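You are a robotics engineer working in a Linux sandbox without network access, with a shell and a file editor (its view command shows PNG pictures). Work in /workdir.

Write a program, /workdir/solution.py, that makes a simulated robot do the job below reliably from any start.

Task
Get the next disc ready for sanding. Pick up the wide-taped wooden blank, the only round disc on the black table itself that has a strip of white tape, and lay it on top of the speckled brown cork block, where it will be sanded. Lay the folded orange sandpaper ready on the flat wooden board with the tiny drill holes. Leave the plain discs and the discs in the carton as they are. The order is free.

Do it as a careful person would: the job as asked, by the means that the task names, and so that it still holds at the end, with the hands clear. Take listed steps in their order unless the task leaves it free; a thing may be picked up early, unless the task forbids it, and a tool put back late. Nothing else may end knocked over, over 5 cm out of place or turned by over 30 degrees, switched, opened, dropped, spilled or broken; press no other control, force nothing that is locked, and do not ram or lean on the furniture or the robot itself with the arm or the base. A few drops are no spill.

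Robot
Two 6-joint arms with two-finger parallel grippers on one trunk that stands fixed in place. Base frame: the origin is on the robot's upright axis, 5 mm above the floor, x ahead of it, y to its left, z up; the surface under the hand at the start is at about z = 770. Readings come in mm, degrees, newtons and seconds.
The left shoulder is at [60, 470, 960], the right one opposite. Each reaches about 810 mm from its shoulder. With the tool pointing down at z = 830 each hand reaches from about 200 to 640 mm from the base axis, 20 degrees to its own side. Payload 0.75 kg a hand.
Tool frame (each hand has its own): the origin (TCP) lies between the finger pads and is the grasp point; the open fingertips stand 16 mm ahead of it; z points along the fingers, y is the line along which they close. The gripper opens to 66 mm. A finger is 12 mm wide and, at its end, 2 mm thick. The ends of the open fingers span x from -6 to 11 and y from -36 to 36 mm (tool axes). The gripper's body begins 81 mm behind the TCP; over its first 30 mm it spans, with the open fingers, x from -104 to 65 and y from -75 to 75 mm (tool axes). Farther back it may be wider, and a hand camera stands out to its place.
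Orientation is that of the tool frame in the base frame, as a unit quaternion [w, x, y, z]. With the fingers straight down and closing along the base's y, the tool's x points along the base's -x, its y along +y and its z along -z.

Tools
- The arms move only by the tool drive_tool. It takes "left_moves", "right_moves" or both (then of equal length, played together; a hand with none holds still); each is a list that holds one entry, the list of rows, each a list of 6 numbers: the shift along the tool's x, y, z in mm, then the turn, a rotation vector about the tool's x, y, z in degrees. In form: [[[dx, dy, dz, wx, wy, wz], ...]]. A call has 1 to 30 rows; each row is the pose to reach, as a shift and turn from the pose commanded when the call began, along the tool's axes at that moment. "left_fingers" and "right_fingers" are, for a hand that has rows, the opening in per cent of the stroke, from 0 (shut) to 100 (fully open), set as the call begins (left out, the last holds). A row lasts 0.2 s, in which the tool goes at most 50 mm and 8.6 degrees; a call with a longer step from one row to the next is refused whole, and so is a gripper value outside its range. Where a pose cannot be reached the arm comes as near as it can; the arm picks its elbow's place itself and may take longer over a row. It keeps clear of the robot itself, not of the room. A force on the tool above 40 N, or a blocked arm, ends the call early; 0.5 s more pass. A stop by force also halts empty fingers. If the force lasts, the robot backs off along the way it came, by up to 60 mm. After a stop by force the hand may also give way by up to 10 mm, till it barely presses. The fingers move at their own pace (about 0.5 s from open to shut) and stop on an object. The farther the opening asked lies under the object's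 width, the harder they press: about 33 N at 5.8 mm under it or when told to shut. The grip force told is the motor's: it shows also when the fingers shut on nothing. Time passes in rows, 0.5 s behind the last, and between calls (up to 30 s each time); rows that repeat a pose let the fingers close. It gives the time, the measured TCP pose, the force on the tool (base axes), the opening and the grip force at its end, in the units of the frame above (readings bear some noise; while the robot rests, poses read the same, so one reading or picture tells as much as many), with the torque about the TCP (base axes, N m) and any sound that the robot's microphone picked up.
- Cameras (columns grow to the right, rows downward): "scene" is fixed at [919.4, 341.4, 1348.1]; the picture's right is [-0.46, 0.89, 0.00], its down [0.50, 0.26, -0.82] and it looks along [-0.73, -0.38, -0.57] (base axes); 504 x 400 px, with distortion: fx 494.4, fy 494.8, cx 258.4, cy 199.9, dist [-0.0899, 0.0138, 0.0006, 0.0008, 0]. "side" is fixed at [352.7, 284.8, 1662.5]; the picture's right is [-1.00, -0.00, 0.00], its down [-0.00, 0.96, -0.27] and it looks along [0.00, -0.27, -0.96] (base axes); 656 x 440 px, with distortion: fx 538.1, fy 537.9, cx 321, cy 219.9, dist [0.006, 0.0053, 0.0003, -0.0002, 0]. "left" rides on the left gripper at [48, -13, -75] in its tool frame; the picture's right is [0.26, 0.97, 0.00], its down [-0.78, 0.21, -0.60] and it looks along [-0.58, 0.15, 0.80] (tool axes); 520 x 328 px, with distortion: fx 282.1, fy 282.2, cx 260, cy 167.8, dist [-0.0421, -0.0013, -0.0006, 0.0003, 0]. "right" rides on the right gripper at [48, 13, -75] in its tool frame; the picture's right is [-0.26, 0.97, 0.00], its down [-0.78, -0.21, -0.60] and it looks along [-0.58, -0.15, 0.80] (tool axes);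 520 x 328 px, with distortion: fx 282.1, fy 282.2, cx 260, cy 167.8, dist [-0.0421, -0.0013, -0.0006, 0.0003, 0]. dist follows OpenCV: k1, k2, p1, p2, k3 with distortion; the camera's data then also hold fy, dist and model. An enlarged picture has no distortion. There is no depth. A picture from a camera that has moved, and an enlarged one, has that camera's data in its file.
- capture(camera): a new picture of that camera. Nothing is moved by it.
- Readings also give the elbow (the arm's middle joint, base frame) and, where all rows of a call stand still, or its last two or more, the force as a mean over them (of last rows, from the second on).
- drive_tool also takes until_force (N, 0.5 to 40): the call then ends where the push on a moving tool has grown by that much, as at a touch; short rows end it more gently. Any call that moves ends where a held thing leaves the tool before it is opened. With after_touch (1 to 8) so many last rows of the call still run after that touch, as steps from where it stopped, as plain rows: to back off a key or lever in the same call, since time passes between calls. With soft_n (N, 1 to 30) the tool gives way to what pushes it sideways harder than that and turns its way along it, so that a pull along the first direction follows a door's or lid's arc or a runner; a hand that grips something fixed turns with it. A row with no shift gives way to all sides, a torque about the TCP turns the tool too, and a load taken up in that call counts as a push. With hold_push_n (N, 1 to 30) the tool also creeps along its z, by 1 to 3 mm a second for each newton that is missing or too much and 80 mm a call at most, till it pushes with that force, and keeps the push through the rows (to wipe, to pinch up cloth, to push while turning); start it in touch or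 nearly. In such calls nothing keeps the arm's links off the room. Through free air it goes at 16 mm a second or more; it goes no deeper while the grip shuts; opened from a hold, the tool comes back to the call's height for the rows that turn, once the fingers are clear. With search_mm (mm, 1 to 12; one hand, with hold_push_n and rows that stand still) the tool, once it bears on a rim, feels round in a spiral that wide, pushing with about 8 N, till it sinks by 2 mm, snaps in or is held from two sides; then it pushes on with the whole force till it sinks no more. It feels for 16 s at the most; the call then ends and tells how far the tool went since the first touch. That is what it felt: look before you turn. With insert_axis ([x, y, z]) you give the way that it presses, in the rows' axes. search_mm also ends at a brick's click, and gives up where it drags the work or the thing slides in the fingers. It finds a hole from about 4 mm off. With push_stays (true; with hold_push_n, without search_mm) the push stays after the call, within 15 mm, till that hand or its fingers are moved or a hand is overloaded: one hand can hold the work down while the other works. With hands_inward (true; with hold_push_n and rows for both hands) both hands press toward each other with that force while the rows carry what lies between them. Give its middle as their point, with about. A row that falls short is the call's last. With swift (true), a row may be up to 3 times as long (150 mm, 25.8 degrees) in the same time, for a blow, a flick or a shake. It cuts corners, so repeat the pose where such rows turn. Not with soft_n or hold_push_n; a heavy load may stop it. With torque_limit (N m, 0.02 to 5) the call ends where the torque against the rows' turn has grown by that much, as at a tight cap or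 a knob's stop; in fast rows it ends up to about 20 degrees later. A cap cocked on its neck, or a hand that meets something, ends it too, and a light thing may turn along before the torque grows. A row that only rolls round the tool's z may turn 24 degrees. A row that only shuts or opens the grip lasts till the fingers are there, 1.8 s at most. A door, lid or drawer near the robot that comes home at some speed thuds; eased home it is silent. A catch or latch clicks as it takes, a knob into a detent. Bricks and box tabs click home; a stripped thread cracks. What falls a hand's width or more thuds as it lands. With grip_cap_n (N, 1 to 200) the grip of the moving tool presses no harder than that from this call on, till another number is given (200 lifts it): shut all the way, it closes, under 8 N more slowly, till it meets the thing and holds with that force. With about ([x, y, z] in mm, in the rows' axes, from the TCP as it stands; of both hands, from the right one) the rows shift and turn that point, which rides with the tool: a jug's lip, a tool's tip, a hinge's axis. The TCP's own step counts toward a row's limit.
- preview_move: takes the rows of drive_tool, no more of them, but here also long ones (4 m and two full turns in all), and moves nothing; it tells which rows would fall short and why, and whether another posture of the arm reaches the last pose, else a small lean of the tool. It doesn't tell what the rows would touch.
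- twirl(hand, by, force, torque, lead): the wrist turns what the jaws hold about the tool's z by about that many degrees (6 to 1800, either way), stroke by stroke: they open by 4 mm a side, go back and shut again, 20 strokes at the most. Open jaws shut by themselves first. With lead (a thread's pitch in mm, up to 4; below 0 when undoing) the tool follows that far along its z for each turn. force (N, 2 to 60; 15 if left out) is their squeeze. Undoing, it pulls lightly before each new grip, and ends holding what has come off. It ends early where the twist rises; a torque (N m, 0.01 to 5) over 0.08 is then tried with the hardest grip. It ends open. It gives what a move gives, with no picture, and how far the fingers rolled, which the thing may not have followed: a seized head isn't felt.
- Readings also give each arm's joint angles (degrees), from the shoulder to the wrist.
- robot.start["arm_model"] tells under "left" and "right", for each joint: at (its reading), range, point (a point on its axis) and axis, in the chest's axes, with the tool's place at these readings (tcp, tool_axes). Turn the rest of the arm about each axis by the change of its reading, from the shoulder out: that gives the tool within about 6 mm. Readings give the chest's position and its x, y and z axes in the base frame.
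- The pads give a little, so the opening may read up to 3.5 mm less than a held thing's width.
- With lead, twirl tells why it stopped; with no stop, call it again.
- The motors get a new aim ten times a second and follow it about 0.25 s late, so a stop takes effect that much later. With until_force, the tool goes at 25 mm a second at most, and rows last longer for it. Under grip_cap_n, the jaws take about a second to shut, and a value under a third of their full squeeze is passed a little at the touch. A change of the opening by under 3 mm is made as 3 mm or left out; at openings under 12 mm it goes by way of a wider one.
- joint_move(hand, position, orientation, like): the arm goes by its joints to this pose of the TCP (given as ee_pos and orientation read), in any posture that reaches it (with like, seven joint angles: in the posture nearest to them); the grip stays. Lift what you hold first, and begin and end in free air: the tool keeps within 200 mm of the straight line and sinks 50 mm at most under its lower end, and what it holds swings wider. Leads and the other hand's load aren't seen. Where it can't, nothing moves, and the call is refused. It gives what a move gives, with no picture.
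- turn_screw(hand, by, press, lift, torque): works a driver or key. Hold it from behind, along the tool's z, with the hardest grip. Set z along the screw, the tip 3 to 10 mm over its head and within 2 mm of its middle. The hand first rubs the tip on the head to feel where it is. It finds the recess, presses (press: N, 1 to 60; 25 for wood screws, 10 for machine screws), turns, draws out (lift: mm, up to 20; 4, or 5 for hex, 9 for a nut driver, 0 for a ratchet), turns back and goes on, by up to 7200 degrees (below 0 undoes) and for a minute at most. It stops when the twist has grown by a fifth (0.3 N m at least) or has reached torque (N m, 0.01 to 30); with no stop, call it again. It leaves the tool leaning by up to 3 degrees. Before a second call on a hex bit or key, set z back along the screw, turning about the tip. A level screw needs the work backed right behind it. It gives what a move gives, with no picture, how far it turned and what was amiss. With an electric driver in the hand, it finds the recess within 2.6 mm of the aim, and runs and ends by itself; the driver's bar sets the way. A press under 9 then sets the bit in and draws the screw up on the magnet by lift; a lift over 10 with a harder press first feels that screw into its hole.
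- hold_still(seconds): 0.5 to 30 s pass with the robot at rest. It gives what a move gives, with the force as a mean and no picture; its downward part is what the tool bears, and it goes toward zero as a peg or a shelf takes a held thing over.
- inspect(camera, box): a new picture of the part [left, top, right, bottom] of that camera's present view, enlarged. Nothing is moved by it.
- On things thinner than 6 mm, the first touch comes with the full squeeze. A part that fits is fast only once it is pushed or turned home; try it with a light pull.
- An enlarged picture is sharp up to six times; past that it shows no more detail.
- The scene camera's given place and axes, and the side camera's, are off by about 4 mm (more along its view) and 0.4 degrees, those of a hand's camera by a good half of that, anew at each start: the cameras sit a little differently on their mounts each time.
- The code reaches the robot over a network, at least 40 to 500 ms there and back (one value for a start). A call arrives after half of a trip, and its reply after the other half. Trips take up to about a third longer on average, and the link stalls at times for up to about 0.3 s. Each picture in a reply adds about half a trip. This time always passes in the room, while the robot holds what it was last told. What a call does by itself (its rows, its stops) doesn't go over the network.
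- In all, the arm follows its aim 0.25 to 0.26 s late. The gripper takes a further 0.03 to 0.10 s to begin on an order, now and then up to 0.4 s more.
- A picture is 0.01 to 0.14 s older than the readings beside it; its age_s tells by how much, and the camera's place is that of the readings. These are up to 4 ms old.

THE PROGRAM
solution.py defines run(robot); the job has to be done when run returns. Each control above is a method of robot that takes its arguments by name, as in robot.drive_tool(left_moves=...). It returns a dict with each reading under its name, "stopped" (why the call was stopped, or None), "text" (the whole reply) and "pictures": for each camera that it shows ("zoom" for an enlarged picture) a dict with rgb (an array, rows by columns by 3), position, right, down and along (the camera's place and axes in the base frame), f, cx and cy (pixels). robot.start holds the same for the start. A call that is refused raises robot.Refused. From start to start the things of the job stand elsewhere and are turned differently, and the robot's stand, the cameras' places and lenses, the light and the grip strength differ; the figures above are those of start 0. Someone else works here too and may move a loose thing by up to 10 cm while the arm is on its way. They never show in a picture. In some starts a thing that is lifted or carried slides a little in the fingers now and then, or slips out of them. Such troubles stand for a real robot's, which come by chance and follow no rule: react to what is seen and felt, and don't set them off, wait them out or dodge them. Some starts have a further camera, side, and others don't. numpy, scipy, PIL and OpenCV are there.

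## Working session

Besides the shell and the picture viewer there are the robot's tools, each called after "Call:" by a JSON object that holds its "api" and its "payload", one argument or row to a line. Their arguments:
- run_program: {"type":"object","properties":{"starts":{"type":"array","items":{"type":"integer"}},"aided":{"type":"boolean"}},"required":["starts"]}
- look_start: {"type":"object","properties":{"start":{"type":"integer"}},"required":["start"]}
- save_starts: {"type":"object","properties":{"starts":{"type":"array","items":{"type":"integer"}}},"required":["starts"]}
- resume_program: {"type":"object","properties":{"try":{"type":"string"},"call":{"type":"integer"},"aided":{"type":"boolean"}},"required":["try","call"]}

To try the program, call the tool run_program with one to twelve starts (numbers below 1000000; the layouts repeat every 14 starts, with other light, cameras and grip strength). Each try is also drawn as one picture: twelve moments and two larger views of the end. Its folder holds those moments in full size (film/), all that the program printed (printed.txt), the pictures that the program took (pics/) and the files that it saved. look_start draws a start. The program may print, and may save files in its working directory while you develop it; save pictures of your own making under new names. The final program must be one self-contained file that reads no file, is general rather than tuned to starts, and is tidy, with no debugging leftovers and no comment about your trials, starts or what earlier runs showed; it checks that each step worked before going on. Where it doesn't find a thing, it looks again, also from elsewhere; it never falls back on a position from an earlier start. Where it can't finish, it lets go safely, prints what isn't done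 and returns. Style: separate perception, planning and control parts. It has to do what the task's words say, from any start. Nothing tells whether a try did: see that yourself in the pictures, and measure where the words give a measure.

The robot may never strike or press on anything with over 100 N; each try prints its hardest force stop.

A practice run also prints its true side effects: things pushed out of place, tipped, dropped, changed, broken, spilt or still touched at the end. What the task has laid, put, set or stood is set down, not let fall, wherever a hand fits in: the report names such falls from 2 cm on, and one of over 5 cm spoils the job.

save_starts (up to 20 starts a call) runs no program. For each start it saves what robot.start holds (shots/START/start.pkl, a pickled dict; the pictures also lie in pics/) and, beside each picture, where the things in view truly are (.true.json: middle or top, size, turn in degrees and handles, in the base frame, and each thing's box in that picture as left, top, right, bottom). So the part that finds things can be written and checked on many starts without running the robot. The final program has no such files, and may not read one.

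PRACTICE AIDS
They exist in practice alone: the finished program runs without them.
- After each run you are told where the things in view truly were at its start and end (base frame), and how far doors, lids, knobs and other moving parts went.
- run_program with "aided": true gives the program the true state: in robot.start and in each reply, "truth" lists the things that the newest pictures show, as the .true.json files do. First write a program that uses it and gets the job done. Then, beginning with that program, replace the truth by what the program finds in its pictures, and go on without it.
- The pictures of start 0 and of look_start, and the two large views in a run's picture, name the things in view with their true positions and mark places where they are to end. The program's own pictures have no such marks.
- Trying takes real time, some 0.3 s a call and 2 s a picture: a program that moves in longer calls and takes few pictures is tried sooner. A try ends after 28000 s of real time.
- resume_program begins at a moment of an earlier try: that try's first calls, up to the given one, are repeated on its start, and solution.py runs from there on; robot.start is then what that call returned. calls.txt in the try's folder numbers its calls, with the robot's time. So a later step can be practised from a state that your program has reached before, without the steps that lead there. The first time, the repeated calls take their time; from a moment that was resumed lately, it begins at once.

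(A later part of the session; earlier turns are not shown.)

```bash
cd /workdir; ls; ls dev runs; wc -l src/*; cat src/p0_head.py
```

```text
dev
pics
runs
shots
solution.py
src
start0
dev:
E.pkl
base0.py
col.py
dbg.py
dv.py
ed.py
fric.pkl
fric.py
fric2.py
fric5.py
kin0.py
lib0.py
lint.py
m.png
m2.png
mk.sh
mont.py
replay.py
scenes0.png
scenes12.png
scenes18.png
scenes6.png
sol.py
summ.py
t1.py
t2.py
t3.py
t4.py
t5.py
t6.py
t7.py
v1.py
v2.py

runs:
002_start0
003_start0
004_start0
004_start1
004_start11
004_start12
004_start2
004_start4
004_start6
004_start9
005_start0
005_start1
005_start2
005_start3
008_start3
008_start9
009_start0
009_start1
009_start3
009_start6
010_start6
  143 src/p0_head.py
  520 src/p1_see.py
  349 src/p2_plan.py
  391 src/p3_ctrl.py
 1403 total
"""Lay the taped disc on the cork block and the folded sandpaper on the drilled board.

Perception fits the known shapes to the pictures, planning picks an arm and a grasp that keep
clear of everything seen, and control carries the plan out under the hand's camera, checking
each step. Lengths are in mm and angles in degrees, in the base frame unless said otherwise.
"""
import copy
from dataclasses import dataclass, field, replace
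from functools import lru_cache
from itertools import product

import cv2
import numpy as np
from scipy import ndimage
from scipy.signal import find_peaks
from scipy.spatial.transform import Rotation

# ---------------------------------------------------------------------------------------------
# Geometry
# ---------------------------------------------------------------------------------------------

UP = np.array([0.0, 0.0, 1.0])


def unit(vector):
    vector = np.asarray(vector, float)
    return vector / np.linalg.norm(vector, axis=-1, keepdims=True)


def turn(vector):
    """The rotation matrix of a rotation vector."""
    return cv2.Rodrigues(np.radians(np.asarray(vector, float)))[0]


def turn_vector(matrix):
    return Rotation.from_matrix(matrix).as_rotvec(degrees=True)


def heading(angle):
    """The level unit vector at this angle from the x axis."""
    return np.array([np.cos(np.radians(angle)), np.sin(np.radians(angle)), 0.0])


def bearing(vector):
    return np.degrees(np.arctan2(vector[1], vector[0]))


def wrapped(angle, period=360.0):
    return (angle + period / 2) % period - period / 2


@dataclass(frozen=True, eq=False)
class Pose:
    """A frame: its origin, and its axes as the columns of a matrix."""
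    at: np.ndarray
    axes: np.ndarray

    @staticmethod
    def upright(at, yaw=0.0):
        return Pose(np.asarray(at, float), turn(UP * yaw))

    @property
    def yaw(self):
        return bearing(self.axes[:, 0])

    def __call__(self, points):
        return np.asarray(points, float) @ self.axes.T + self.at

    def __matmul__(self, other):
        return Pose(self(other.at), self.axes @ other.axes)

    def inverse(self):
        return Pose(-self.at @ self.axes, self.axes.T)

    def shifted(self, shift):
        return Pose(self.at + shift, self.axes)

    def turned(self, vector, about):
        matrix = turn(vector)
        return Pose(about + matrix @ (self.at - about), matrix @ self.axes)

    def toward(self, other, share):
        swing = turn_vector(other.axes @ self.axes.T)
        return Pose(self.at + share * (other.at - self.at), turn(share * swing) @ self.axes)

    def gap(self, other):
        """The distance and the angle to another pose."""
        return (np.linalg.norm(other.at - self.at),
                np.linalg.norm(turn_vector(other.axes @ self.axes.T)))


ORIGIN = Pose.upright((0, 0, 0))


@dataclass(frozen=True, eq=False)
class Shape:
    """A kind of thing: convex parts about the middle of its foot, and the colour it shows in."""
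    name: str
    parts: tuple
    colour: str
    period: float  # it looks the same after this turn; 0 for a round thing

    @property
    def corners(self):
        return np.vstack(self.parts)

    @property
    def height(self):
        return self.corners[:, 2].max()


def box(*spans):
    """The corners of a box with these spans along x, y and z."""
    return np.array(list(product(*spans)), float)


def padded(solid, margin):
    return (solid[:, None] + box(*[(-margin, margin)] * 3)).reshape(-1, 3)


def block(length, width, height, bevel=0.0):
    spans = np.array([(-length / 2, length / 2), (-width / 2, width / 2), (0, height)])
    return np.unique(np.vstack([box(*(spans + np.outer(cut, (bevel, -bevel))))
                                for cut in 1 - np.eye(3)]), axis=0)


def sheet(*section):
    return np.array([(x, y, z) for x in (-PAPER_LENGTH / 2, PAPER_LENGTH / 2) for y, z in section])


DISC_WIDTH = 50.0
PAPER_LENGTH = 64.8  # along its fold, which is its x; it gapes toward its y
PAPER_BEND = (-22.7, 10.9)  # y and z where the raised leaf leaves the fold
PAPER_LIP = (16.3, 31.3)  # y and z of that leaf's free edge

DISC = Shape("taped disc", (np.array([DISC_WIDTH / 2 * heading(a) + z * UP
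                                      for a in range(0, 360, 10) for z in (0.5, 3)]),), "pale", 0)
PLAIN_DISC = replace(DISC, name="plain disc")
CORK = Shape("cork block", (block(110, 62.5, 29.5, bevel=2),), "warm", 180)
BOARD = Shape("drilled board", (block(130, 90, 18.5),), "warm", 180)
CARTON = Shape("carton", (block(206, 102, 134),), "pale", 180)
PAPER = Shape("sandpaper", (sheet((24.8, 0), (-21, 0), (-24.9, 5.5)),
                            sheet((-24.9, 5.5), PAPER_BEND, PAPER_LIP)), "orange", 360)
```

```bash
cd /workdir; cat src/p1_see.py
```

```text
# ---------------------------------------------------------------------------------------------
# Perception
# ---------------------------------------------------------------------------------------------

WORK_AREA = np.array([[200.0, -420.0], [720.0, 420.0]])
TABLE_GUESS = 772.0
LEEWAY = (15, 15, 9, 3.5, 3.5, 3.5)  # how far a camera may be off, along and about x, y and z
EDGE_LEVEL = {"warm": 0.5, "pale": 0.7, "orange": 0.9, "paler": 0.9}


def grid(area, step, z):
    """Points on a level rectangle, x down the rows and y along the columns."""
    x, y = np.meshgrid(*(np.arange(area[0][i], area[1][i], step) for i in (0, 1)), indexing="ij")
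    return np.dstack([x, y, np.full_like(x, z)])


def square(middle, half):
    return np.array([middle[:2] - half, middle[:2] + half])


def grown(mask, pixels):
    size = 2 * int(round(pixels)) + 1
    return cv2.dilate(mask.astype(np.uint8),
                      cv2.getStructuringElement(cv2.MORPH_ELLIPSE, (size, size))) > 0


def hull_mask(size, outlines):
    """The union of the convex hulls of some sets of pixel places."""
    mask = np.zeros(size, np.uint8)
    for places in outlines:
        hull = cv2.convexHull(np.round(np.clip(places, -2e4, 2e4) * 8).astype(np.int32))
        cv2.fillConvexPoly(mask, hull, 1, shift=3)
    return mask > 0


class View:
    """A picture without distortion, its camera, and colour maps that pass 1 on the things."""

    def __init__(self, picture, table_z, screens=()):
        self.pose = Pose(np.array(picture["position"], float), Rotation.from_matrix(
            np.array([picture["right"], picture["down"], picture["along"]]).T).as_matrix())
        self.focal = np.array([picture["f"], picture.get("fy", picture["f"])], float)
        self.centre = np.array([picture["cx"], picture["cy"]], float) - 0.5
        rgb = np.asarray(picture["rgb"], np.float32)
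        self.size = rgb.shape[:2]
        if "dist" in picture:
            lens = np.array([[self.focal[0], 0, self.centre[0]],
                             [0, self.focal[1], self.centre[1]], [0, 0, 1]])
            maps = cv2.initUndistortRectifyMap(lens, np.array(picture["dist"], float), None, lens,
                                               self.size[::-1], cv2.CV_32FC1)
            rgb = cv2.remap(rgb, *maps, cv2.INTER_LINEAR, borderMode=cv2.BORDER_REPLICATE)
        self.blind = grown(self.mask(screens) | picture.get("blank", False), 6)
        self.maps = self._colour_maps(cv2.GaussianBlur(rgb, (0, 0), 0.7), table_z)

    def _colour_maps(self, rgb, table_z):
        """Colours are taken against the table's, which cancels the camera's cast and exposure."""
        places = self.project(grid(WORK_AREA, 6, table_z).reshape(-1, 3))
        samples = self.sample(rgb, places[self.shows(places)])
        if len(samples) < 50:
            samples = rgb[~self.blind]
        level = samples.sum(axis=1)
        low, high = np.percentile(level, (15, 60))
        grey = np.median(samples[(level >= low) & (level <= min(high, 1.6 * low))], axis=0)
        red, green, blue = np.moveaxis(rgb / np.maximum(1.08 * grey, 1), 2, 0)
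        warm = (red - blue) / np.sqrt(red + blue + 0.1)
        orange = (red - green) / np.sqrt(red + green + 0.1) - 2 * np.maximum(blue - 0.9 * green, 0)
        return {"light": green, "blue": blue, "warm": warm / 0.25, "orange": orange / 0.43,
                "pale": (warm + 0.15 * np.maximum(green - 1, 0)) / 0.27}

    def hiding(self, mask):
        """The same view, blind to some more of its pixels."""
        view = copy.copy(self)
        view.blind = self.blind | mask
        return view

    def project(self, points):
        local = (np.asarray(points) - self.pose.at) @ self.pose.axes
        return local[..., :2] / np.maximum(local[..., 2:], 1) * self.focal + self.centre

    def shadow(self, points, z):
        """Where the lines of sight through these points meet the level z."""
        rays = points - self.pose.at
        return self.pose.at + rays * (z - self.pose.at[2]) / np.minimum(rays[..., 2:], -1)

    def scale(self, point):
        """Pixels to a millimetre at this point."""
        return self.focal[0] / np.linalg.norm(point - self.pose.at)

    def mask(self, solids):
        ahead = [solid for solid in solids if self.pose.inverse()(solid)[:, 2].min() > 1]
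        return hull_mask(self.size, [self.project(solid) for solid in ahead])

    @staticmethod
    def sample(image, places):
        where = [places[..., 1], places[..., 0]]
        if image.ndim == 3:
            return np.stack([View.sample(image[..., i], places) for i in range(3)], axis=-1)
        return ndimage.map_coordinates(image, where, order=int(image.dtype != bool), mode="nearest")

    def shows(self, places):
        within = np.all((places >= 1) & (places <= np.array(self.size[::-1]) - 2), axis=-1)
        return within & ~self.sample(self.blind, places)

    def evidence(self, colour, points):
        """+1 where the points show this colour, -1 where they do not, 0 where they are unseen."""
        places = self.project(points)
        return np.clip(4 * (self.sample(self.maps[colour], places) - 1), -1, 1) * self.shows(places)

    def grooves(self):
        """A map of the thin dark lines on the bare table."""
        if "groove" not in self.maps:
            shade = np.log(self.maps["light"] + 0.15)
            groove = cv2.morphologyEx(shade, cv2.MORPH_BLACKHAT, np.ones((11, 11), np.uint8))
            groove[grown(self.blind | (self.maps["pale"] > 1), 5)] = 0
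            self.maps["groove"] = cv2.GaussianBlur(groove, (0, 0), 1.2)
        return self.maps["groove"]


def search(view, shape, z, area, step=3.0, tile=120.0):
    """Rough poses of a shape standing on the level z, those that best match its outline first."""
    spots = grid(area, step, z)
    best, best_yaw = np.full(spots.shape[:2], -9.0), np.zeros(spots.shape[:2])
    cells = int(tile / step)
    for i, j in product(range(0, len(spots), cells), range(0, spots.shape[1], cells)):
        part = np.s_[i:i + cells, j:j + cells]
        first, last = spots[part][0, 0], spots[part][-1, -1]
        middle = (first + last) / 2
        if view.evidence(shape.colour, spots[part] + UP * shape.height / 3).max() <= 0:
            continue
        for yaw in np.arange(0, shape.period or 1, 10.0):
            shadows = [(view.shadow(Pose.upright(middle, yaw)(p), z) - middle)[:, :2] / step
                       for p in shape.parts]
            low = np.floor(np.vstack(shadows).min(axis=0).clip(-150)) - 4
            high = np.ceil(np.vstack(shadows).max(axis=0).clip(None, 150)) + 4
            body = hull_mask((high - low + 1).astype(int), [(s - low)[:, ::-1] for s in shadows])
            rim = grown(body, 3) & ~body
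            patch = grid((first[:2] + low * step, last[:2] + (high + 0.5) * step), step, z)
            score = cv2.matchTemplate(view.evidence(shape.colour, patch).astype(np.float32),
                                      (body / body.sum() - rim / rim.sum()).astype(np.float32),
                                      cv2.TM_CCORR)
            best_yaw[part][score > best[part]] = yaw
            best[part] = np.maximum(best[part], score)
    peaks = np.argwhere((best == ndimage.maximum_filter(best, 9)) & (best > 0.6))
    peaks = sorted(map(tuple, peaks), key=lambda peak: -best[peak])
    return [Pose.upright(spots[peak], best_yaw[peak]) for peak in peaks]


def locate(view, shape, pose, stray=32.0):
    """The shift across the line of sight that lays a thing on its colour in the picture."""
    scale = view.scale(pose.at)
    reach = int(stray * scale)
    size = tuple(side + 2 * reach for side in view.size)
    body = hull_mask(size, [view.project(pose(part)) + reach for part in shape.parts])
    pattern = 2.0 * body - grown(body, min(8 * scale, 16))
    evidence = np.clip(4 * (view.maps[shape.colour] - 1), -1, 1) * ~view.blind
    score = cv2.matchTemplate(pattern.astype(np.float32), evidence.astype(np.float32), cv2.TM_CCORR)
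    rows, columns = reach - np.indices(score.shape)
    best = np.argmax(score - 0.1 * np.abs(score).max() * (rows ** 2 + columns ** 2) / reach ** 2)
    depth = view.pose.inverse()(pose.at)[2]
    return view.pose.axes[:, :2] @ (np.array([columns.flat[best], rows.flat[best]]) * depth / view.focal)


def outline(view, shape, pose):
    """Points on a thing's outline in this view, and the outward normals in the picture."""
    solids = [pose(part) for part in shape.parts]
    places = [view.project(solid).astype(np.float32) for solid in solids]
    hulls = [cv2.convexHull(p, returnPoints=False).ravel() for p in places]
    rings = [p[hull] for p, hull in zip(places, hulls)]
    points, normals = [], []
    for solid, hull, ring in zip(solids, hulls, rings):
        sides = np.roll(ring, -1, axis=0) - ring
        ends = np.r_[0, np.cumsum(np.linalg.norm(sides, axis=1))]
        along = np.interp((np.arange(100) + 0.5) / 100 * ends[-1], ends, np.arange(len(ends)))
        side, share = along.astype(int), along[:, None] % 1
        point = (1 - share) * solid[hull[side]] + share * solid[np.roll(hull, -1)[side]]
        normal = unit(sides[side] @ [[0, -1], [1, 0]])
        free = [all(cv2.pointPolygonTest(other, tuple(place), False) < 0
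                    for other in rings if other is not ring)
                for place in view.project(point) + 3 * normal]
        points.append(point[free])
        normals.append(normal[free])
    return np.vstack(points), np.vstack(normals)


@dataclass
class Marks:
    """Points of a model, and where along given normals the picture shows them."""
    points: np.ndarray
    normals: np.ndarray
    places: np.ndarray

    def misses(self, view, motion=ORIGIN):
        return np.sum((view.project(motion(self.points)) - self.places) * self.normals, axis=1)

    @staticmethod
    def joined(several):
        return Marks(*(np.vstack(column) for column in
                       zip(*((m.points, m.normals, m.places) for m in several))))


def trace(view, colour, points, normals, reach):
    """Finds, within reach pixels of each point, the end of a colour or the middle of a groove."""
    steps = np.arange(-reach - 3, reach + 3.1, 0.5)
    start = view.project(points)
    lines = start[:, None] + normals[:, None] * steps[:, None]
    if colour == "groove":
        strength = view.sample(view.grooves(), lines)
        fits = strength > 0.12
    else:
        profile = view.sample(view.maps[colour], lines)
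        strength = -ndimage.gaussian_filter1d(profile, 1.5, axis=1, order=1)
        inside, outside = np.roll(profile, 5, axis=1), np.roll(profile, -5, axis=1)
        fits = (inside > np.maximum(outside + 0.4, EDGE_LEVEL[colour])) & (outside < 1)
    fits &= ndimage.minimum_filter1d(view.shows(lines), 7, axis=1) & (np.abs(steps) <= reach)
    fits &= strength == ndimage.maximum_filter1d(strength, 3, axis=1)
    peak = np.argmax(fits * strength / (1 + (steps / reach) ** 2), axis=1)
    rows = np.flatnonzero(fits[np.arange(len(peak)), peak])
    before, top, after = (strength[rows, peak[rows] + i] for i in (-1, 0, 1))
    offset = steps[peak[rows]] + 0.25 * (after - before) / (2 * top - before - after + 1e-9)
    return Marks(points[rows], normals[rows], start[rows] + normals[rows] * offset[:, None])


def motion_of(values, pivot):
    """The rigid motion that turns about the pivot by values[3:] and shifts by values[:3]."""
    return ORIGIN.turned(values[3:], pivot).shifted(values[:3])


def adjust(view, marks, values, pivot, leeway, tolerance):
    """Robust least squares for the motion that lays the marks' points on their places."""
    leeway = np.maximum(leeway, 1e-4)
    for _ in range(4):
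        misses = marks.misses(view, motion_of(values, pivot))
        slopes = np.stack([marks.misses(view, motion_of(values + nudge, pivot)) - misses
                           for nudge in 0.01 * np.eye(6)], axis=1) / 0.01
        weighted = slopes.T * (0.05 / (1 + (misses / tolerance) ** 2) ** 2)
        values = values - np.linalg.solve(weighted @ slopes + np.diag(leeway ** -2.0),
                                          weighted @ misses + values / leeway ** 2)
    return values


@dataclass
class Sighting:
    pose: Pose
    shown: float  # share of the outline that is in view
    match: float  # share of that which lies on an edge in the picture


def fit(view, shape, pose, rise=0.0, reach=8.0):
    """Settles a rough pose on the outline seen; it may change its height by about rise."""
    leeway = np.array([30, 30, rise, 0, 0, 30 if shape.period else 0], float)
    pixels = max(reach * view.scale(pose.at), 3)
    values, fitted = np.zeros(6), pose
    for share in (1, 0.7, 0.4, 0.2, 0.1):
        span = max(share * pixels, 3)
        marks = trace(view, shape.colour, *outline(view, shape, fitted), span)
        marks.points = motion_of(values, pose.at).inverse()(marks.points)
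        values = adjust(view, marks, values, pose.at, leeway, 0.6 * span)
        fitted = motion_of(values, pose.at) @ pose
    return judge(view, shape, fitted)


def judge(view, shape, pose, slack=1.2):
    """How well a thing at this pose agrees with the picture, to within slack."""
    points, normals = outline(view, shape, pose)
    shown = view.shows(view.project(points)).sum()
    found = trace(view, shape.colour, points, normals, max(slack * view.scale(pose.at), 1.5))
    return Sighting(pose, shown / max(len(points), 1), len(found.points) / max(shown, 1))


def find_seams(view, z):
    """The gaps between the table's planks: their common normal, and their places along it."""
    spots = grid(WORK_AREA, 1.5, z).reshape(-1, 3)
    places = view.project(spots)
    seen = view.shows(places)
    depth = np.minimum(view.sample(view.grooves(), places), 0.4) * seen
    dark = depth > 0.1

    def tally(angle, chosen, weights):
        cells = (spots[chosen] @ heading(angle) + 1000.5).astype(int)
        return ndimage.gaussian_filter1d(np.bincount(cells, weights[chosen], 2000), 1.2)

    angle = 0.0
    for span, step in ((90, 0.5), (0.5, 0.05)):
        angle = max(angle + np.arange(-span, span, step),
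                    key=lambda a: np.sum(np.diff(tally(a, dark, depth)) ** 2))
    share = tally(angle, dark, depth) / (tally(angle, seen, seen) + 60)
    peaks = find_peaks(share, prominence=0.3 * share.max(), distance=25)[0]
    near = peaks[:, None] + np.arange(-3, 4)
    return heading(angle), np.sum(near * share[near], axis=1) / share[near].sum(axis=1) - 1000


def seam_marks(view, scene, middle, radius, motion, reach):
    """Marks on the seams within a radius, which the motion takes to about where they show."""
    normal, offsets = scene.seams
    middle = np.r_[middle[:2], scene.table_z]
    along = np.cross(UP, normal)
    points = np.array([middle + (offset - middle @ normal) * normal + step * along
                       for offset in offsets for step in np.arange(-radius, radius, 5.0)])
    points = points.reshape(-1, 3)
    points = motion(points[np.linalg.norm(points - middle, axis=1) < radius])
    points = points[view.shows(view.project(points))]
    tangents = view.project(points + motion.axes @ along) - view.project(points)
    return trace(view, "groove", points, unit(tangents @ [[0, -1], [1, 0]]), reach)


@dataclass
class Scene:
    """What stands on the table, in the frame of the first survey."""
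    table_z: float = TABLE_GUESS
    things: dict = field(default_factory=dict)
    plain_discs: list = field(default_factory=list)
    seams: tuple = (heading(0), ())
    clutter: np.ndarray = field(default_factory=lambda: np.zeros((0, 3)))

    def items(self):
        return list(self.things.items()) + [(PLAIN_DISC, pose) for pose in self.plain_discs]

    def solids(self):
        return [pose(shape.corners) for shape, pose in self.items()]

    def without(self, shape):
        return replace(self, things={s: pose for s, pose in self.things.items() if s is not shape})

    def base_of(self, pose):
        """The block on whose top a thing at this pose lies, if any."""
        return next((base for base in (CORK, BOARD) if base in self.things
                     and pose.at[2] > self.table_z + base.height - 5
                     and self.inset(base, pose) > -3), None)

    def inset(self, base, pose):
        """How far the middle of a thing lies within the edges of a block."""
        local = self.things[base].inverse()(pose.at)
        return np.min(base.corners.max(axis=0)[:2] - np.abs(local[:2]))


def top_samples(view, colour, shape, pose):
    """A colour map's values, a millimetre apart, on the seen part of a thing's top."""
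    spots = grid((0.85 * shape.corners.min(axis=0), 0.85 * shape.corners.max(axis=0)), 1.0,
                 shape.height)
    places = view.project(pose(spots))
    seen = view.shows(places)
    if not shape.period:
        seen &= np.linalg.norm(spots[..., :2], axis=2) < 0.85 * DISC_WIDTH / 2
    return view.sample(view.maps[colour], places), seen


def is_speckled(view, shape, pose):
    light, seen = top_samples(view, "light", shape, pose)
    light = ndimage.gaussian_filter(light, 0.6)
    grain = np.abs(light / np.maximum(ndimage.median_filter(light, 9), 0.1) - 1)
    return seen.any() and np.median(grain[seen]) > 0.018


def is_taped(view, pose):
    warm, seen = top_samples(view, "warm", DISC, pose)
    light = top_samples(view, "light", DISC, pose)[0]
    if seen.sum() < 500:
        return False
    warm, light = warm[seen], light[seen]
    return np.mean((warm < 0.55 * np.percentile(warm, 80)) & (light > 0.9 * np.median(light))) > 0.18


def guise(view, scene, shape, pose):
    """The shape with the colour that tells it from what it lies on."""
    base = scene.base_of(pose)
    if shape is not DISC or base is None:
        return shape
    blue, seen = top_samples(view, "blue", base, scene.things[base])
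    if not seen.any():
        return shape
    ground = np.percentile(ndimage.gaussian_filter(blue, 2)[seen], 35)
    smooth = cv2.GaussianBlur(view.maps["blue"], (0, 0), 0.6 * view.scale(pose.at))
    view.maps["paler"] = 4 * (smooth / ground - 1)
    return replace(shape, colour="paler")


def register(view, scene, anchor):
    """The motion that takes the surveyed scene to where this view shows it, or None."""
    target = scene.things[anchor]
    items = [(guise(view, scene, shape, pose), pose) for shape, pose in scene.items()
             if shape is anchor or (shape is not CARTON and scene.base_of(pose) is None)]
    look = guise(view, scene, anchor, target)
    results = []
    for shift, swing in product((locate(view, look, target), np.zeros(3)), (0, -4, 4)):
        values = np.r_[shift, 0, 0, swing]
        for radius, reach in ((70, 24), (90, 20), (130, 16), (180, 12), (260, 8), (300, 5), (300, 3)):
            motion = motion_of(values, target.at)
            marks = Marks.joined(
                [trace(view, shape.colour, *outline(view, shape, motion @ pose), reach)
                 for shape, pose in items if np.linalg.norm(pose.at - target.at) < radius + 40]
                + [seam_marks(view, scene, target.at, radius, motion, reach)])
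            marks.points = motion.inverse()(marks.points)
            values = adjust(view, marks, values, target.at, LEEWAY, 0.6 * reach)
        motion = motion_of(values, target.at)
        seen = judge(view, look, motion @ target, slack=2)
        if (seen.shown > 0.15 and seen.match > 0.5 and np.linalg.norm(values[:3]) < 45
                and np.linalg.norm(values[3:]) < 11):
            results.append((np.sum(np.abs(marks.misses(view, motion)) < 1.5), motion))
    return max(results, key=lambda result: result[0])[1] if results else None


def aligned(view, scene):
    """The view, with its camera's pose corrected by the known things that it shows."""
    for anchor in sorted(scene.without(CARTON).things,
                         key=lambda shape: -judge(view, shape, scene.things[shape]).shown):
        if motion := register(view, scene, anchor):
            view.pose = motion.inverse() @ view.pose
            break
    return view


def sightings(view, shape, z, area, count, rise=0.0, reach=8.0):
    """Fits of the likeliest few places of a shape, the best matched first."""
    rough = search(view, shape, z, area)[:count]
    if shape is PAPER:
        rough = [Pose.upright(pose.at, pose.yaw + flip) for pose in rough for flip in (0, 180)]
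        rough = [pose.shifted(view.shadow(pose.at + locate(view, shape, pose), z) - pose.at)
                 for pose in rough]
    found = [fit(view, shape, pose, rise, reach) for pose in rough]
    return sorted((s for s in found if s.shown > 0.25), key=lambda s: -s.match * (1 + s.shown))


def find_block(view, shape, z, rise=0.0):
    """The cork or the board: told by its outline, and by its speckles where that is not plain."""
    for seen in sightings(view, shape, z, WORK_AREA, 8, rise):
        if seen.match * seen.shown > 0.85 or (seen.match > 0.55 and seen.shown > 0.5 and
                                              is_speckled(view, shape, seen.pose) == (shape is CORK)):
            return seen.pose
    return None


def find_level(view):
    """The table's height by the blocks' sizes, and the camera's shift along its view.

    Both change how large things look; the difference seen is shared out by how far each can be off.
    """
    poses = [find_block(view, shape, TABLE_GUESS, rise=25) for shape in (BOARD, CORK)]
    excess = np.mean([pose.at[2] for pose in poses if pose] or TABLE_GUESS) - TABLE_GUESS
    along = view.pose.axes[:, 2]
    return TABLE_GUESS + 0.4 * excess, -0.6 * excess * along / along[2]


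def find_carton(view, scene):
    bare = view.hiding(grown(view.mask(scene.solids()), 2))
    found = sightings(bare, CARTON, scene.table_z, WORK_AREA + [[0, -60], [0, 60]], 8, reach=20)
    return next((s.pose for s in found if judge(bare, CARTON, s.pose, slack=4).match > 0.6), None)


def find_flat(view, scene, shape):
    """Sightings of a flat shape on the blocks and on the table."""
    found = []
    for base in (CORK, BOARD):
        if base in scene.things:
            top = scene.things[base].shifted(UP * base.height)
            found += [s for s in sightings(view, guise(view, scene, shape, top), top.at[2],
                                           square(top.at, 80), 2)
                      if s.match > 0.45 and scene.base_of(s.pose) is base]
    taken = [view.shadow(s.pose.at, scene.table_z) for s in found]
    return found + [s for s in sightings(view, shape, scene.table_z, WORK_AREA, 12)
                    if s.match > 0.5 and all(np.linalg.norm(s.pose.at - at) > 25 for at in taken)]


def find(view, scene, shape):
    """The pose of one of the job's things, or None if this view does not show it."""
    if shape is CARTON:
        return find_carton(view, scene)
    if shape in (CORK, BOARD):
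        return find_block(view, shape, scene.table_z)
    return next((s.pose for s in find_flat(view, scene, shape)
                 if shape is PAPER or is_taped(view, s.pose)), None)


def find_plain_discs(view, scene):
    return [s.pose for s in find_flat(view, scene, DISC)
            if s.match > 0.7 and s.shown > 0.7 and not is_taped(view, s.pose)]


def find_upturned_disc(view, scene):
    """The one disc that shows no tape and lies where no plain disc lay."""
    new = [pose for pose in find_plain_discs(view, scene)
           if all(pose.gap(old)[0] > DISC_WIDTH / 2 for old in scene.plain_discs)
           and np.all(np.linalg.norm(scene.clutter - pose.at, axis=1) > 10)]
    return new[0] if len(new) == 1 else None


def find_clutter(view, scene):
    """Spots of the table that something other than the known things covers."""
    spots = grid(WORK_AREA, 3.0, scene.table_z)
    known = grown(view.mask(scene.solids()), 6 * view.scale(spots.mean(axis=(0, 1))))
    covered = (view.evidence("warm", spots) == 1) & ~view.sample(known, view.project(spots))
    return spots[ndimage.binary_opening(covered, np.ones((5, 5)))]


def has_left(view, scene, shape):
    """Whether this view shows that a thing is no longer where it was."""
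    pose = scene.things[shape]
    look = guise(view, scene, shape, pose)
    seen = judge(view, look, pose, slack=5 if shape is CARTON else 2)
    return seen.shown > 0.35 and seen.match < 0.45


def stitched(tiles):
    """One picture from several enlargements of the same view."""
    focal = tiles[0]["f"]
    boxes = [(np.array([(0, 0), t["rgb"].shape[1::-1]]) - (t["cx"], t["cy"])) * focal / t["f"]
             for t in tiles]
    low, high = np.min(boxes, axis=(0, 1)), np.max(boxes, axis=(0, 1))
    size = tuple(int(side) for side in high - low)
    rgb, blank = np.zeros((*size[::-1], 3), np.uint8), np.ones(size[::-1], bool)
    for tile, (corner, far_corner) in zip(tiles, boxes):
        scale = focal / tile["f"]
        warp = np.c_[scale * np.eye(2), corner - low + (scale - 1) / 2]
        (left, top), (right, bottom) = np.round([corner - low, far_corner - low]).astype(int)
        part = np.s_[top:bottom, left:right]
        rgb[part] = cv2.warpAffine(np.asarray(tile["rgb"], np.uint8), warp, size,
                                   flags=cv2.INTER_CUBIC, borderMode=cv2.BORDER_REPLICATE)[part]
        blank[part] = False
    return {**tiles[0], "rgb": rgb, "blank": blank, "cx": -low[0], "cy": -low[1]}
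```

```bash
cd /workdir; cat src/p2_plan.py
```

```text
# ---------------------------------------------------------------------------------------------
# Planning
# ---------------------------------------------------------------------------------------------

JOINTS = [0, 1, 3, 4, 5, 6]  # the places of the six joints among the seven readings
STROKE = 66.0
FINGERTIP_Z = 16.0
FINGERTIP_X = (-3.5, 8.5)
RAISE = np.array([0, -22.0, 0, 0, 0, 0])  # takes a hovering hand above everything on the table
PLAN_AREA = np.array([[0.0, -620.0], [860.0, 620.0]])

# Rail, motor, the two camera housings and the wrist, as spans along the tool's axes.
HAND_BODY = (((-26, 28), (-75, 75), (-103, -78)), ((-60, 15), (-30, 30), (-137, -85)),
             ((-112, -60), (-26, 26), (-142, -98)), ((40, 68), (-28, 28), (-98, -70)),
             ((-30, 30), (-30, 30), (-230, -137)))


def finger_solids(opening):
    """The two fingers as convex pieces in the tool frame."""
    sections = ((FINGERTIP_Z, FINGERTIP_X, (0, 2)), (-38, (-22, 25), (5.5, 27)),
                (-50, (-26, 31), (7, 29)), (-62, (-18, 22), (7, 29)))
    rings = [[box(x, side * (opening / 2 + np.array(y)), [z]) for z, x, y in sections]
             for side in (-1, 1)]
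    return [np.vstack(pair) for ring in rings for pair in zip(ring, ring[1:])]


def skin(solid, step):
    """Points about a step apart on the faces of a solid with eight corners."""
    points = solid.reshape(2, 2, 2, 3)
    for axis in range(3):
        first, last = np.moveaxis(points, axis, 0)
        count = 2 + int(np.linalg.norm(last - first, axis=-1).max() / step)
        points = np.linspace(first, last, count, axis=axis)
    outer = np.ones(points.shape[:3], bool)
    outer[1:-1, 1:-1, 1:-1] = False
    return points[outer]


@lru_cache
def hand_points(opening):
    return np.vstack([skin(solid, 6) for solid in finger_solids(opening)]
                     + [skin(box(*spans), 14) for spans in HAND_BODY])


class Kinematics:
    """An arm with a waist, a shoulder, an elbow and a roll-pitch-roll wrist."""

    def __init__(self, start, side):
        model = start["arm_model"][side]
        points = np.vstack([np.array(model["point"], float)[JOINTS], model["tcp"]])
        axes = unit(np.array(model["axis"], float)[JOINTS])
        for i, angle in reversed(list(enumerate(np.array(model["at"])[JOINTS]))):
            points[i:] = ORIGIN.turned(-angle * axes[i], points[i])(points[i:])
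        chest = Pose(np.array(start["chest position"]), np.array(start["chest axes"]).T)
        self.limits = np.array(model["range"], float)[JOINTS]
        self.sense = np.sign(axes[0, 2])
        self.shoulder = chest(points[1])
        self.upper_arm = points[2] - points[1]
        self.forearm = np.linalg.norm(points[4] - points[2])
        self.hand = np.linalg.norm(points[6] - points[4])

    def _roll_pitch(self, roll, pitch):
        return turn(UP * self.sense * roll) @ turn((0, pitch, 0))

    def links(self, angles):
        """The elbow, the wrist and the tool's pose."""
        elbow = self.shoulder + self._roll_pitch(*angles[:2]) @ self.upper_arm
        forearm = self._roll_pitch(angles[0], angles[1] + angles[2])
        wrist = elbow + self.forearm * forearm[:, 2]
        axes = forearm @ self._roll_pitch(*angles[3:5]) @ self._roll_pitch(angles[5], 0)
        return elbow, wrist, Pose(wrist + self.hand * axes[:, 2], axes)

    def tool(self, angles):
        return self.links(angles)[2]

    def postures(self, pose):
        """The joint angles that reach a pose with some room to every limit."""
        reach = pose((0, 0, -self.hand)) - self.shoulder
        span, upper = np.linalg.norm(reach), np.linalg.norm(self.upper_arm)
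        cosine = (span ** 2 - upper ** 2 - self.forearm ** 2) / (2 * upper * self.forearm)
        if abs(cosine) > 0.985:
            return []
        bend = np.arccos(cosine)
        slant = (np.arccos(reach[2] / span)
                 - np.arctan2(self.forearm * np.sin(bend), upper + self.forearm * cosine))
        crank = np.arctan2(self.upper_arm[0], self.upper_arm[2])
        arm = [self.sense * bearing(reach), np.degrees(slant - crank), np.degrees(bend + crank)]
        wrist = self._roll_pitch(arm[0], arm[1] + arm[2]).T @ pose.axes
        pitch = np.degrees(np.arccos(np.clip(wrist[2, 2], -1, 1)))
        both = [np.r_[arm, self.sense * bearing(flip * wrist[:, 2]), flip * pitch,
                      self.sense * bearing(flip * wrist[2] * (-1, 1, 0))] for flip in (1, -1)]
        return [angles for angles in both if self.room(angles) > 2]

    def room(self, angles):
        return min(np.min(angles - self.limits[:, 0]), np.min(self.limits[:, 1] - angles))

    def nearest(self, pose, angles):
        return min(self.postures(pose), key=lambda a: np.abs(a - angles).max(), default=None)

    def line(self, angles, poses, step):
        """Joint angles along straight lines through the poses, or None where they break off."""
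        path = [angles]
        for pose in poses:
            start = self.tool(path[-1])
            distance, angle = start.gap(pose)
            count = 1 + int(max(distance / step, angle / 5))
            for i in range(count):
                ahead = self.nearest(start.toward(pose, (i + 1) / count), path[-1])
                if ahead is None or np.abs(ahead - path[-1]).max() > 30:
                    return None
                path.append(ahead)
        return path

    def strain(self, angles):
        """A cost for being near full stretch, the wrist's dead point or a joint's end."""
        return (shortfall(angles[2], 52, 12) + shortfall(abs(angles[4]), 28, 7)
                + shortfall(self.room(angles), 22, 6))

    def lead(self, angles, direction):
        """How far each joint's command has to lead it, against weight and friction."""
        _, wrist, tool = self.links(angles)
        outward = heading(self.sense * angles[0]) / 1000
        arm, hand = (wrist - self.shoulder) @ outward, (tool.at - wrist) @ outward
        back = np.array([-0.13, -0.5 - 4.06 * arm - 1.9 * hand, -0.8, -0.1, -0.18 - 1.5 * hand, -0.11])
        forth = np.array([0.13, -0.27, -0.18, 0.1, 0.26 - 1.5 * hand, 0.11])
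        return (forth + back) / 2 + direction * (forth - back) / 2

    def solids(self, angles, opening):
        """Generous convex pieces around the whole arm, for masking it in pictures."""
        elbow, wrist, tool = self.links(angles)
        pieces = [(tool(solid), 12) for solid in finger_solids(opening)]
        pieces += [(tool(box(*spans)), 18) for spans in HAND_BODY]
        pieces += [(np.array([a + (b - a) * i / 4, a + (b - a) * (i + 1) / 4]), 45)
                   for a, b in ((self.shoulder, elbow), (elbow, wrist)) for i in range(4)]
        return [padded(solid, margin) for solid, margin in pieces]


def shortfall(value, wanted, scale):
    return (max(wanted - value, 0) / scale) ** 2


class Obstacles:
    """The scene as upright prisms, each with a map of the distance to its footprint."""
    STEP = 2.0

    def __init__(self, scene):
        size = ((PLAN_AREA[1] - PLAN_AREA[0]) / self.STEP).astype(int)
        prisms = [(hull_mask(size, [self._cells(solid)[:, ::-1]]), solid[:, 2].max())
                  for solid in scene.solids()]
        clutter = np.zeros(size, bool)
        clutter[tuple(self._cells(scene.clutter).astype(int).T)] = True
        unseen = ~hull_mask(size, [self._cells(box(*WORK_AREA.T) + (-15, 0))[:, ::-1]])
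        prisms += [(np.ones(size, bool), scene.table_z), (grown(clutter, 1), scene.table_z + 20),
                   (unseen, scene.table_z + 80)]
        self.tops = np.array([[top] for _, top in prisms])
        self.maps = np.array([self.STEP * cv2.distanceTransform(np.uint8(~foot), cv2.DIST_L2, 5)
                              .clip(0, 1000) for foot, _ in prisms])

    def _cells(self, points):
        return (points[:, :2] - PLAN_AREA[0]) / self.STEP

    def _aside(self, points):
        cells = np.clip(np.round(self._cells(points)), 0, np.array(self.maps.shape[1:]) - 1)
        return self.maps[:, cells[:, 0].astype(int), cells[:, 1].astype(int)]

    def distances(self, points):
        """From each prism to each point."""
        return np.hypot(self._aside(points), np.maximum(points[:, 2] - self.tops, 0))

    def free_radius(self, spots):
        return self._aside(spots)[self.tops.ravel() > self.tops.min()].min(axis=0)

    def highest(self, points, within):
        """The highest top within some distance of the points."""
        return self.tops[self._aside(points).min(axis=1) < within].max()

    def clearance(self, kinematics, angles, opening, level):
        """The arm's least gap, discounted away from the fingertips, where its place is less sure.

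        The fingertips may come down to the level on which they work.
        """
        elbow, wrist, tool = kinematics.links(angles)
        local = hand_points(opening)
        gaps = self.distances(tool(local)) / (1 + (FINGERTIP_Z - local[:, 2]) / 120)
        gaps[(self.tops < level + 4) & (local[:, 2] > -30)] = np.inf
        return min(gaps.min(), (self.distances(np.linspace(elbow, wrist, 12)).min() - 40) / 2)


@dataclass(frozen=True, eq=False)
class Job:
    """A thing to be laid on a base, and how the hand deals with it."""
    shape: Shape
    base: Shape
    grips: tuple  # pairs of a cost and the tool's pose in the thing's frame
    opening: float  # of the fingers before the grasp
    release: float  # their opening to let go
    held_width: tuple
    press: float  # how far the fingertips are aimed into the surface for the grasp
    near: tuple  # stand-offs: back along the fingers, toward the camera's side, and up
    far: tuple
    lift: float  # above whatever the thing is carried over
    inset: float  # how far within the base's edges the thing's middle has to end


def disc_grips():
    """Pinches across the rim, with the fingertips on the surface and closing level."""
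    for yaw, lean in product(range(0, 360, 15), (0, 12, -12, 22, -22, 32, -32)):
        axes = turn(UP * yaw) @ turn((0, 180 + lean, 0))
        tips = box(FINGERTIP_X, [0], [FINGERTIP_Z]) @ axes.T
        low = tips[np.argmin(tips[:, 2])]
        bite = tips.mean(axis=0) + (low - tips.mean(axis=0)) * abs(lean) / 45
        yield (lean / 18) ** 2, Pose(-np.r_[bite[:2], low[2]], axes)


def paper_grips():
    """Pinches on the faces of the raised leaf, with one finger in the gape."""
    slope = unit(np.r_[0, np.subtract(PAPER_LIP, PAPER_BEND)])
    normal = np.cross((1, 0, 0), slope)
    for azimuth, dip, flip in product(range(-190, 20, 10), (35, 40, 46), (1, -1)):
        along = np.cos(np.radians(dip)) * heading(azimuth) - np.sin(np.radians(dip)) * UP
        across = flip * unit(normal - (normal @ along) * along)
        axes = np.column_stack([np.cross(across, along), across, along])
        endwise = heading(azimuth)[0]
        bite = np.r_[-20 * endwise * abs(endwise), PAPER_LIP] - 12 * slope
        skew = np.degrees(np.arcsin(abs(normal @ along)))
        yield (skew / 13) ** 2, Pose(bite - axes @ (np.mean(FINGERTIP_X), 0, FINGERTIP_Z - 3), axes)


JOBS = (Job(PAPER, BOARD, tuple(paper_grips()), opening=30, release=24, held_width=(0.3, 6), press=0,
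            near=(34, 0, 0), far=(75, 15, 25), lift=30, inset=28),
        Job(DISC, CORK, tuple(disc_grips()), opening=STROKE, release=60, held_width=(42, 54), press=5,
            near=(0, 0, 24), far=(80, 10, 0), lift=17, inset=20))


def stood_off(pose, stand_off):
    back, aside, up = stand_off
    return pose.shifted(pose.axes @ (aside, 0, -back) + UP * up)


@dataclass
class Plan:
    job: Job
    side: str
    grip: Pose  # the tool in the thing's frame
    angles: np.ndarray  # at the far stand-off from the grasp
    goal: Pose  # where the thing is to lie
    cost: float


class Planner:
    """Chooses the arm, the grasp and the turn of the thing that keep best clear and in reach."""
    LIMIT = 14.0

    def __init__(self, job, scene, arms):
        self.job, self.scene, self.arms = job, scene, arms
        self.obstacles = Obstacles(scene.without(job.shape))

    def _cost(self, side, path, level, wanted=12):
        """The cost of the worst posture on a path."""
        if path is None:
            return np.inf
        kinematics = self.arms[side]
        strain = max(map(kinematics.strain, path))
        if strain > self.LIMIT:
            return np.inf
        gap = min(self.obstacles.clearance(kinematics, angles, self.job.opening, level)
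                  for angles in path)
        return strain + shortfall(gap, wanted, wanted / 3) if gap > wanted / 8 else np.inf

    def _way_out(self, side, angles):
        """The joint path from a grasp or a release to its far stand-off."""
        tool = self.arms[side].tool(angles)
        return self.arms[side].line(angles, [stood_off(tool, self.job.near),
                                             stood_off(tool, self.job.far)], 40)

    def _grasps(self, failed):
        found, start = [], self.scene.things[self.job.shape]
        for (side, kinematics), (cost, grip) in product(self.arms.items(), self.job.grips):
            cost += sum(2 * np.exp(-(grip.gap(plan.grip)[1] / 20) ** 2)
                        for plan in failed if plan.side == side)
            for angles in kinematics.postures(start @ grip):
                path = self._way_out(side, angles)
                total = cost + self._cost(side, path, start.at[2])
                if total < self.LIMIT:
                    way_in = path[-1] + np.outer((0, 0.2, 0.5), RAISE)
                    total += self._cost(side, way_in, start.at[2], wanted=22) / 2
                if total < self.LIMIT:
                    found.append((total, side, grip, path))
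        return sorted(found, key=lambda grasp: grasp[0])

    def on_base(self):
        top = self.scene.things[self.job.base].shifted(UP * self.job.base.height)
        return [top @ Pose.upright((0, 0, 0), yaw) for yaw in range(0, 360, 10)]

    def on_table(self):
        """Free places between the arms, from where either can take the thing on."""
        spots = grid(((300, -60), (440, 61)), 30.0, self.scene.table_z).reshape(-1, 3)
        room = self.obstacles.free_radius(spots)
        best = np.argsort(np.abs(spots[:, 1]) / 4 + spots[:, 0] / 8 - np.minimum(room, 80))[:3]
        return [Pose.upright(spots[i], yaw) for i in best if room[i] > 45 for yaw in range(0, 360, 20)]

    def carry(self, tool, grip, goal):
        """The tool's poses that lift a held thing and bring it over its goal."""
        start = (tool @ grip.inverse()).at
        top = max(self.obstacles.highest(np.linspace(start, goal.at, 30), 50), goal.at[2])
        return [tool.shifted(UP * (top + self.job.lift - start[2])),
                goal.shifted(UP * (top + self.job.lift - goal.at[2])) @ grip]

    def laying(self, side, angles, grip, goals):
        """The cost of the best goal for a thing held at these joint angles, and that goal."""
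        kinematics = self.arms[side]
        tool = kinematics.tool(angles)
        best = (self.LIMIT, None)
        for goal in sorted(goals, key=lambda goal: tool.gap(goal @ grip)[1]):
            cost = (tool.gap(goal @ grip)[1] / 70) ** 2
            if cost + min(map(kinematics.strain, kinematics.postures(goal @ grip)),
                          default=np.inf) >= best[0]:
                continue
            lifted, over = self.carry(tool, grip, goal)
            path = kinematics.line(angles, [lifted, over, goal @ grip], 30)
            if path is None:
                continue
            cost += self._cost(side, self._way_out(side, path[-1]), goal.at[2])
            if cost < best[0]:
                cost += self._cost(side, path[2:], goal.at[2]) / 2
            if cost < best[0]:
                best = (cost, goal)
        return best

    def plan(self, failed):
        """The best plan to the base, else to a place where the other arm can take over."""
        grasps = self._grasps(failed)
        best = None
        for goals, surcharge in ((self.on_base(), 0), (self.on_table(), 8)):
            for cost, side, grip, path in grasps:
                if best and cost + surcharge >= best.cost - 0.2:
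                    break
                more, goal = self.laying(side, path[0], grip, goals)
                if goal and (not best or cost + more + surcharge < best.cost):
                    best = Plan(self.job, side, grip, path[-1], goal, cost + more + surcharge)
        return best


def is_done(job, scene):
    pose = scene.things.get(job.shape)
    return (pose is not None and scene.base_of(pose) is job.base
            and scene.inset(job.base, pose) > job.inset)
```

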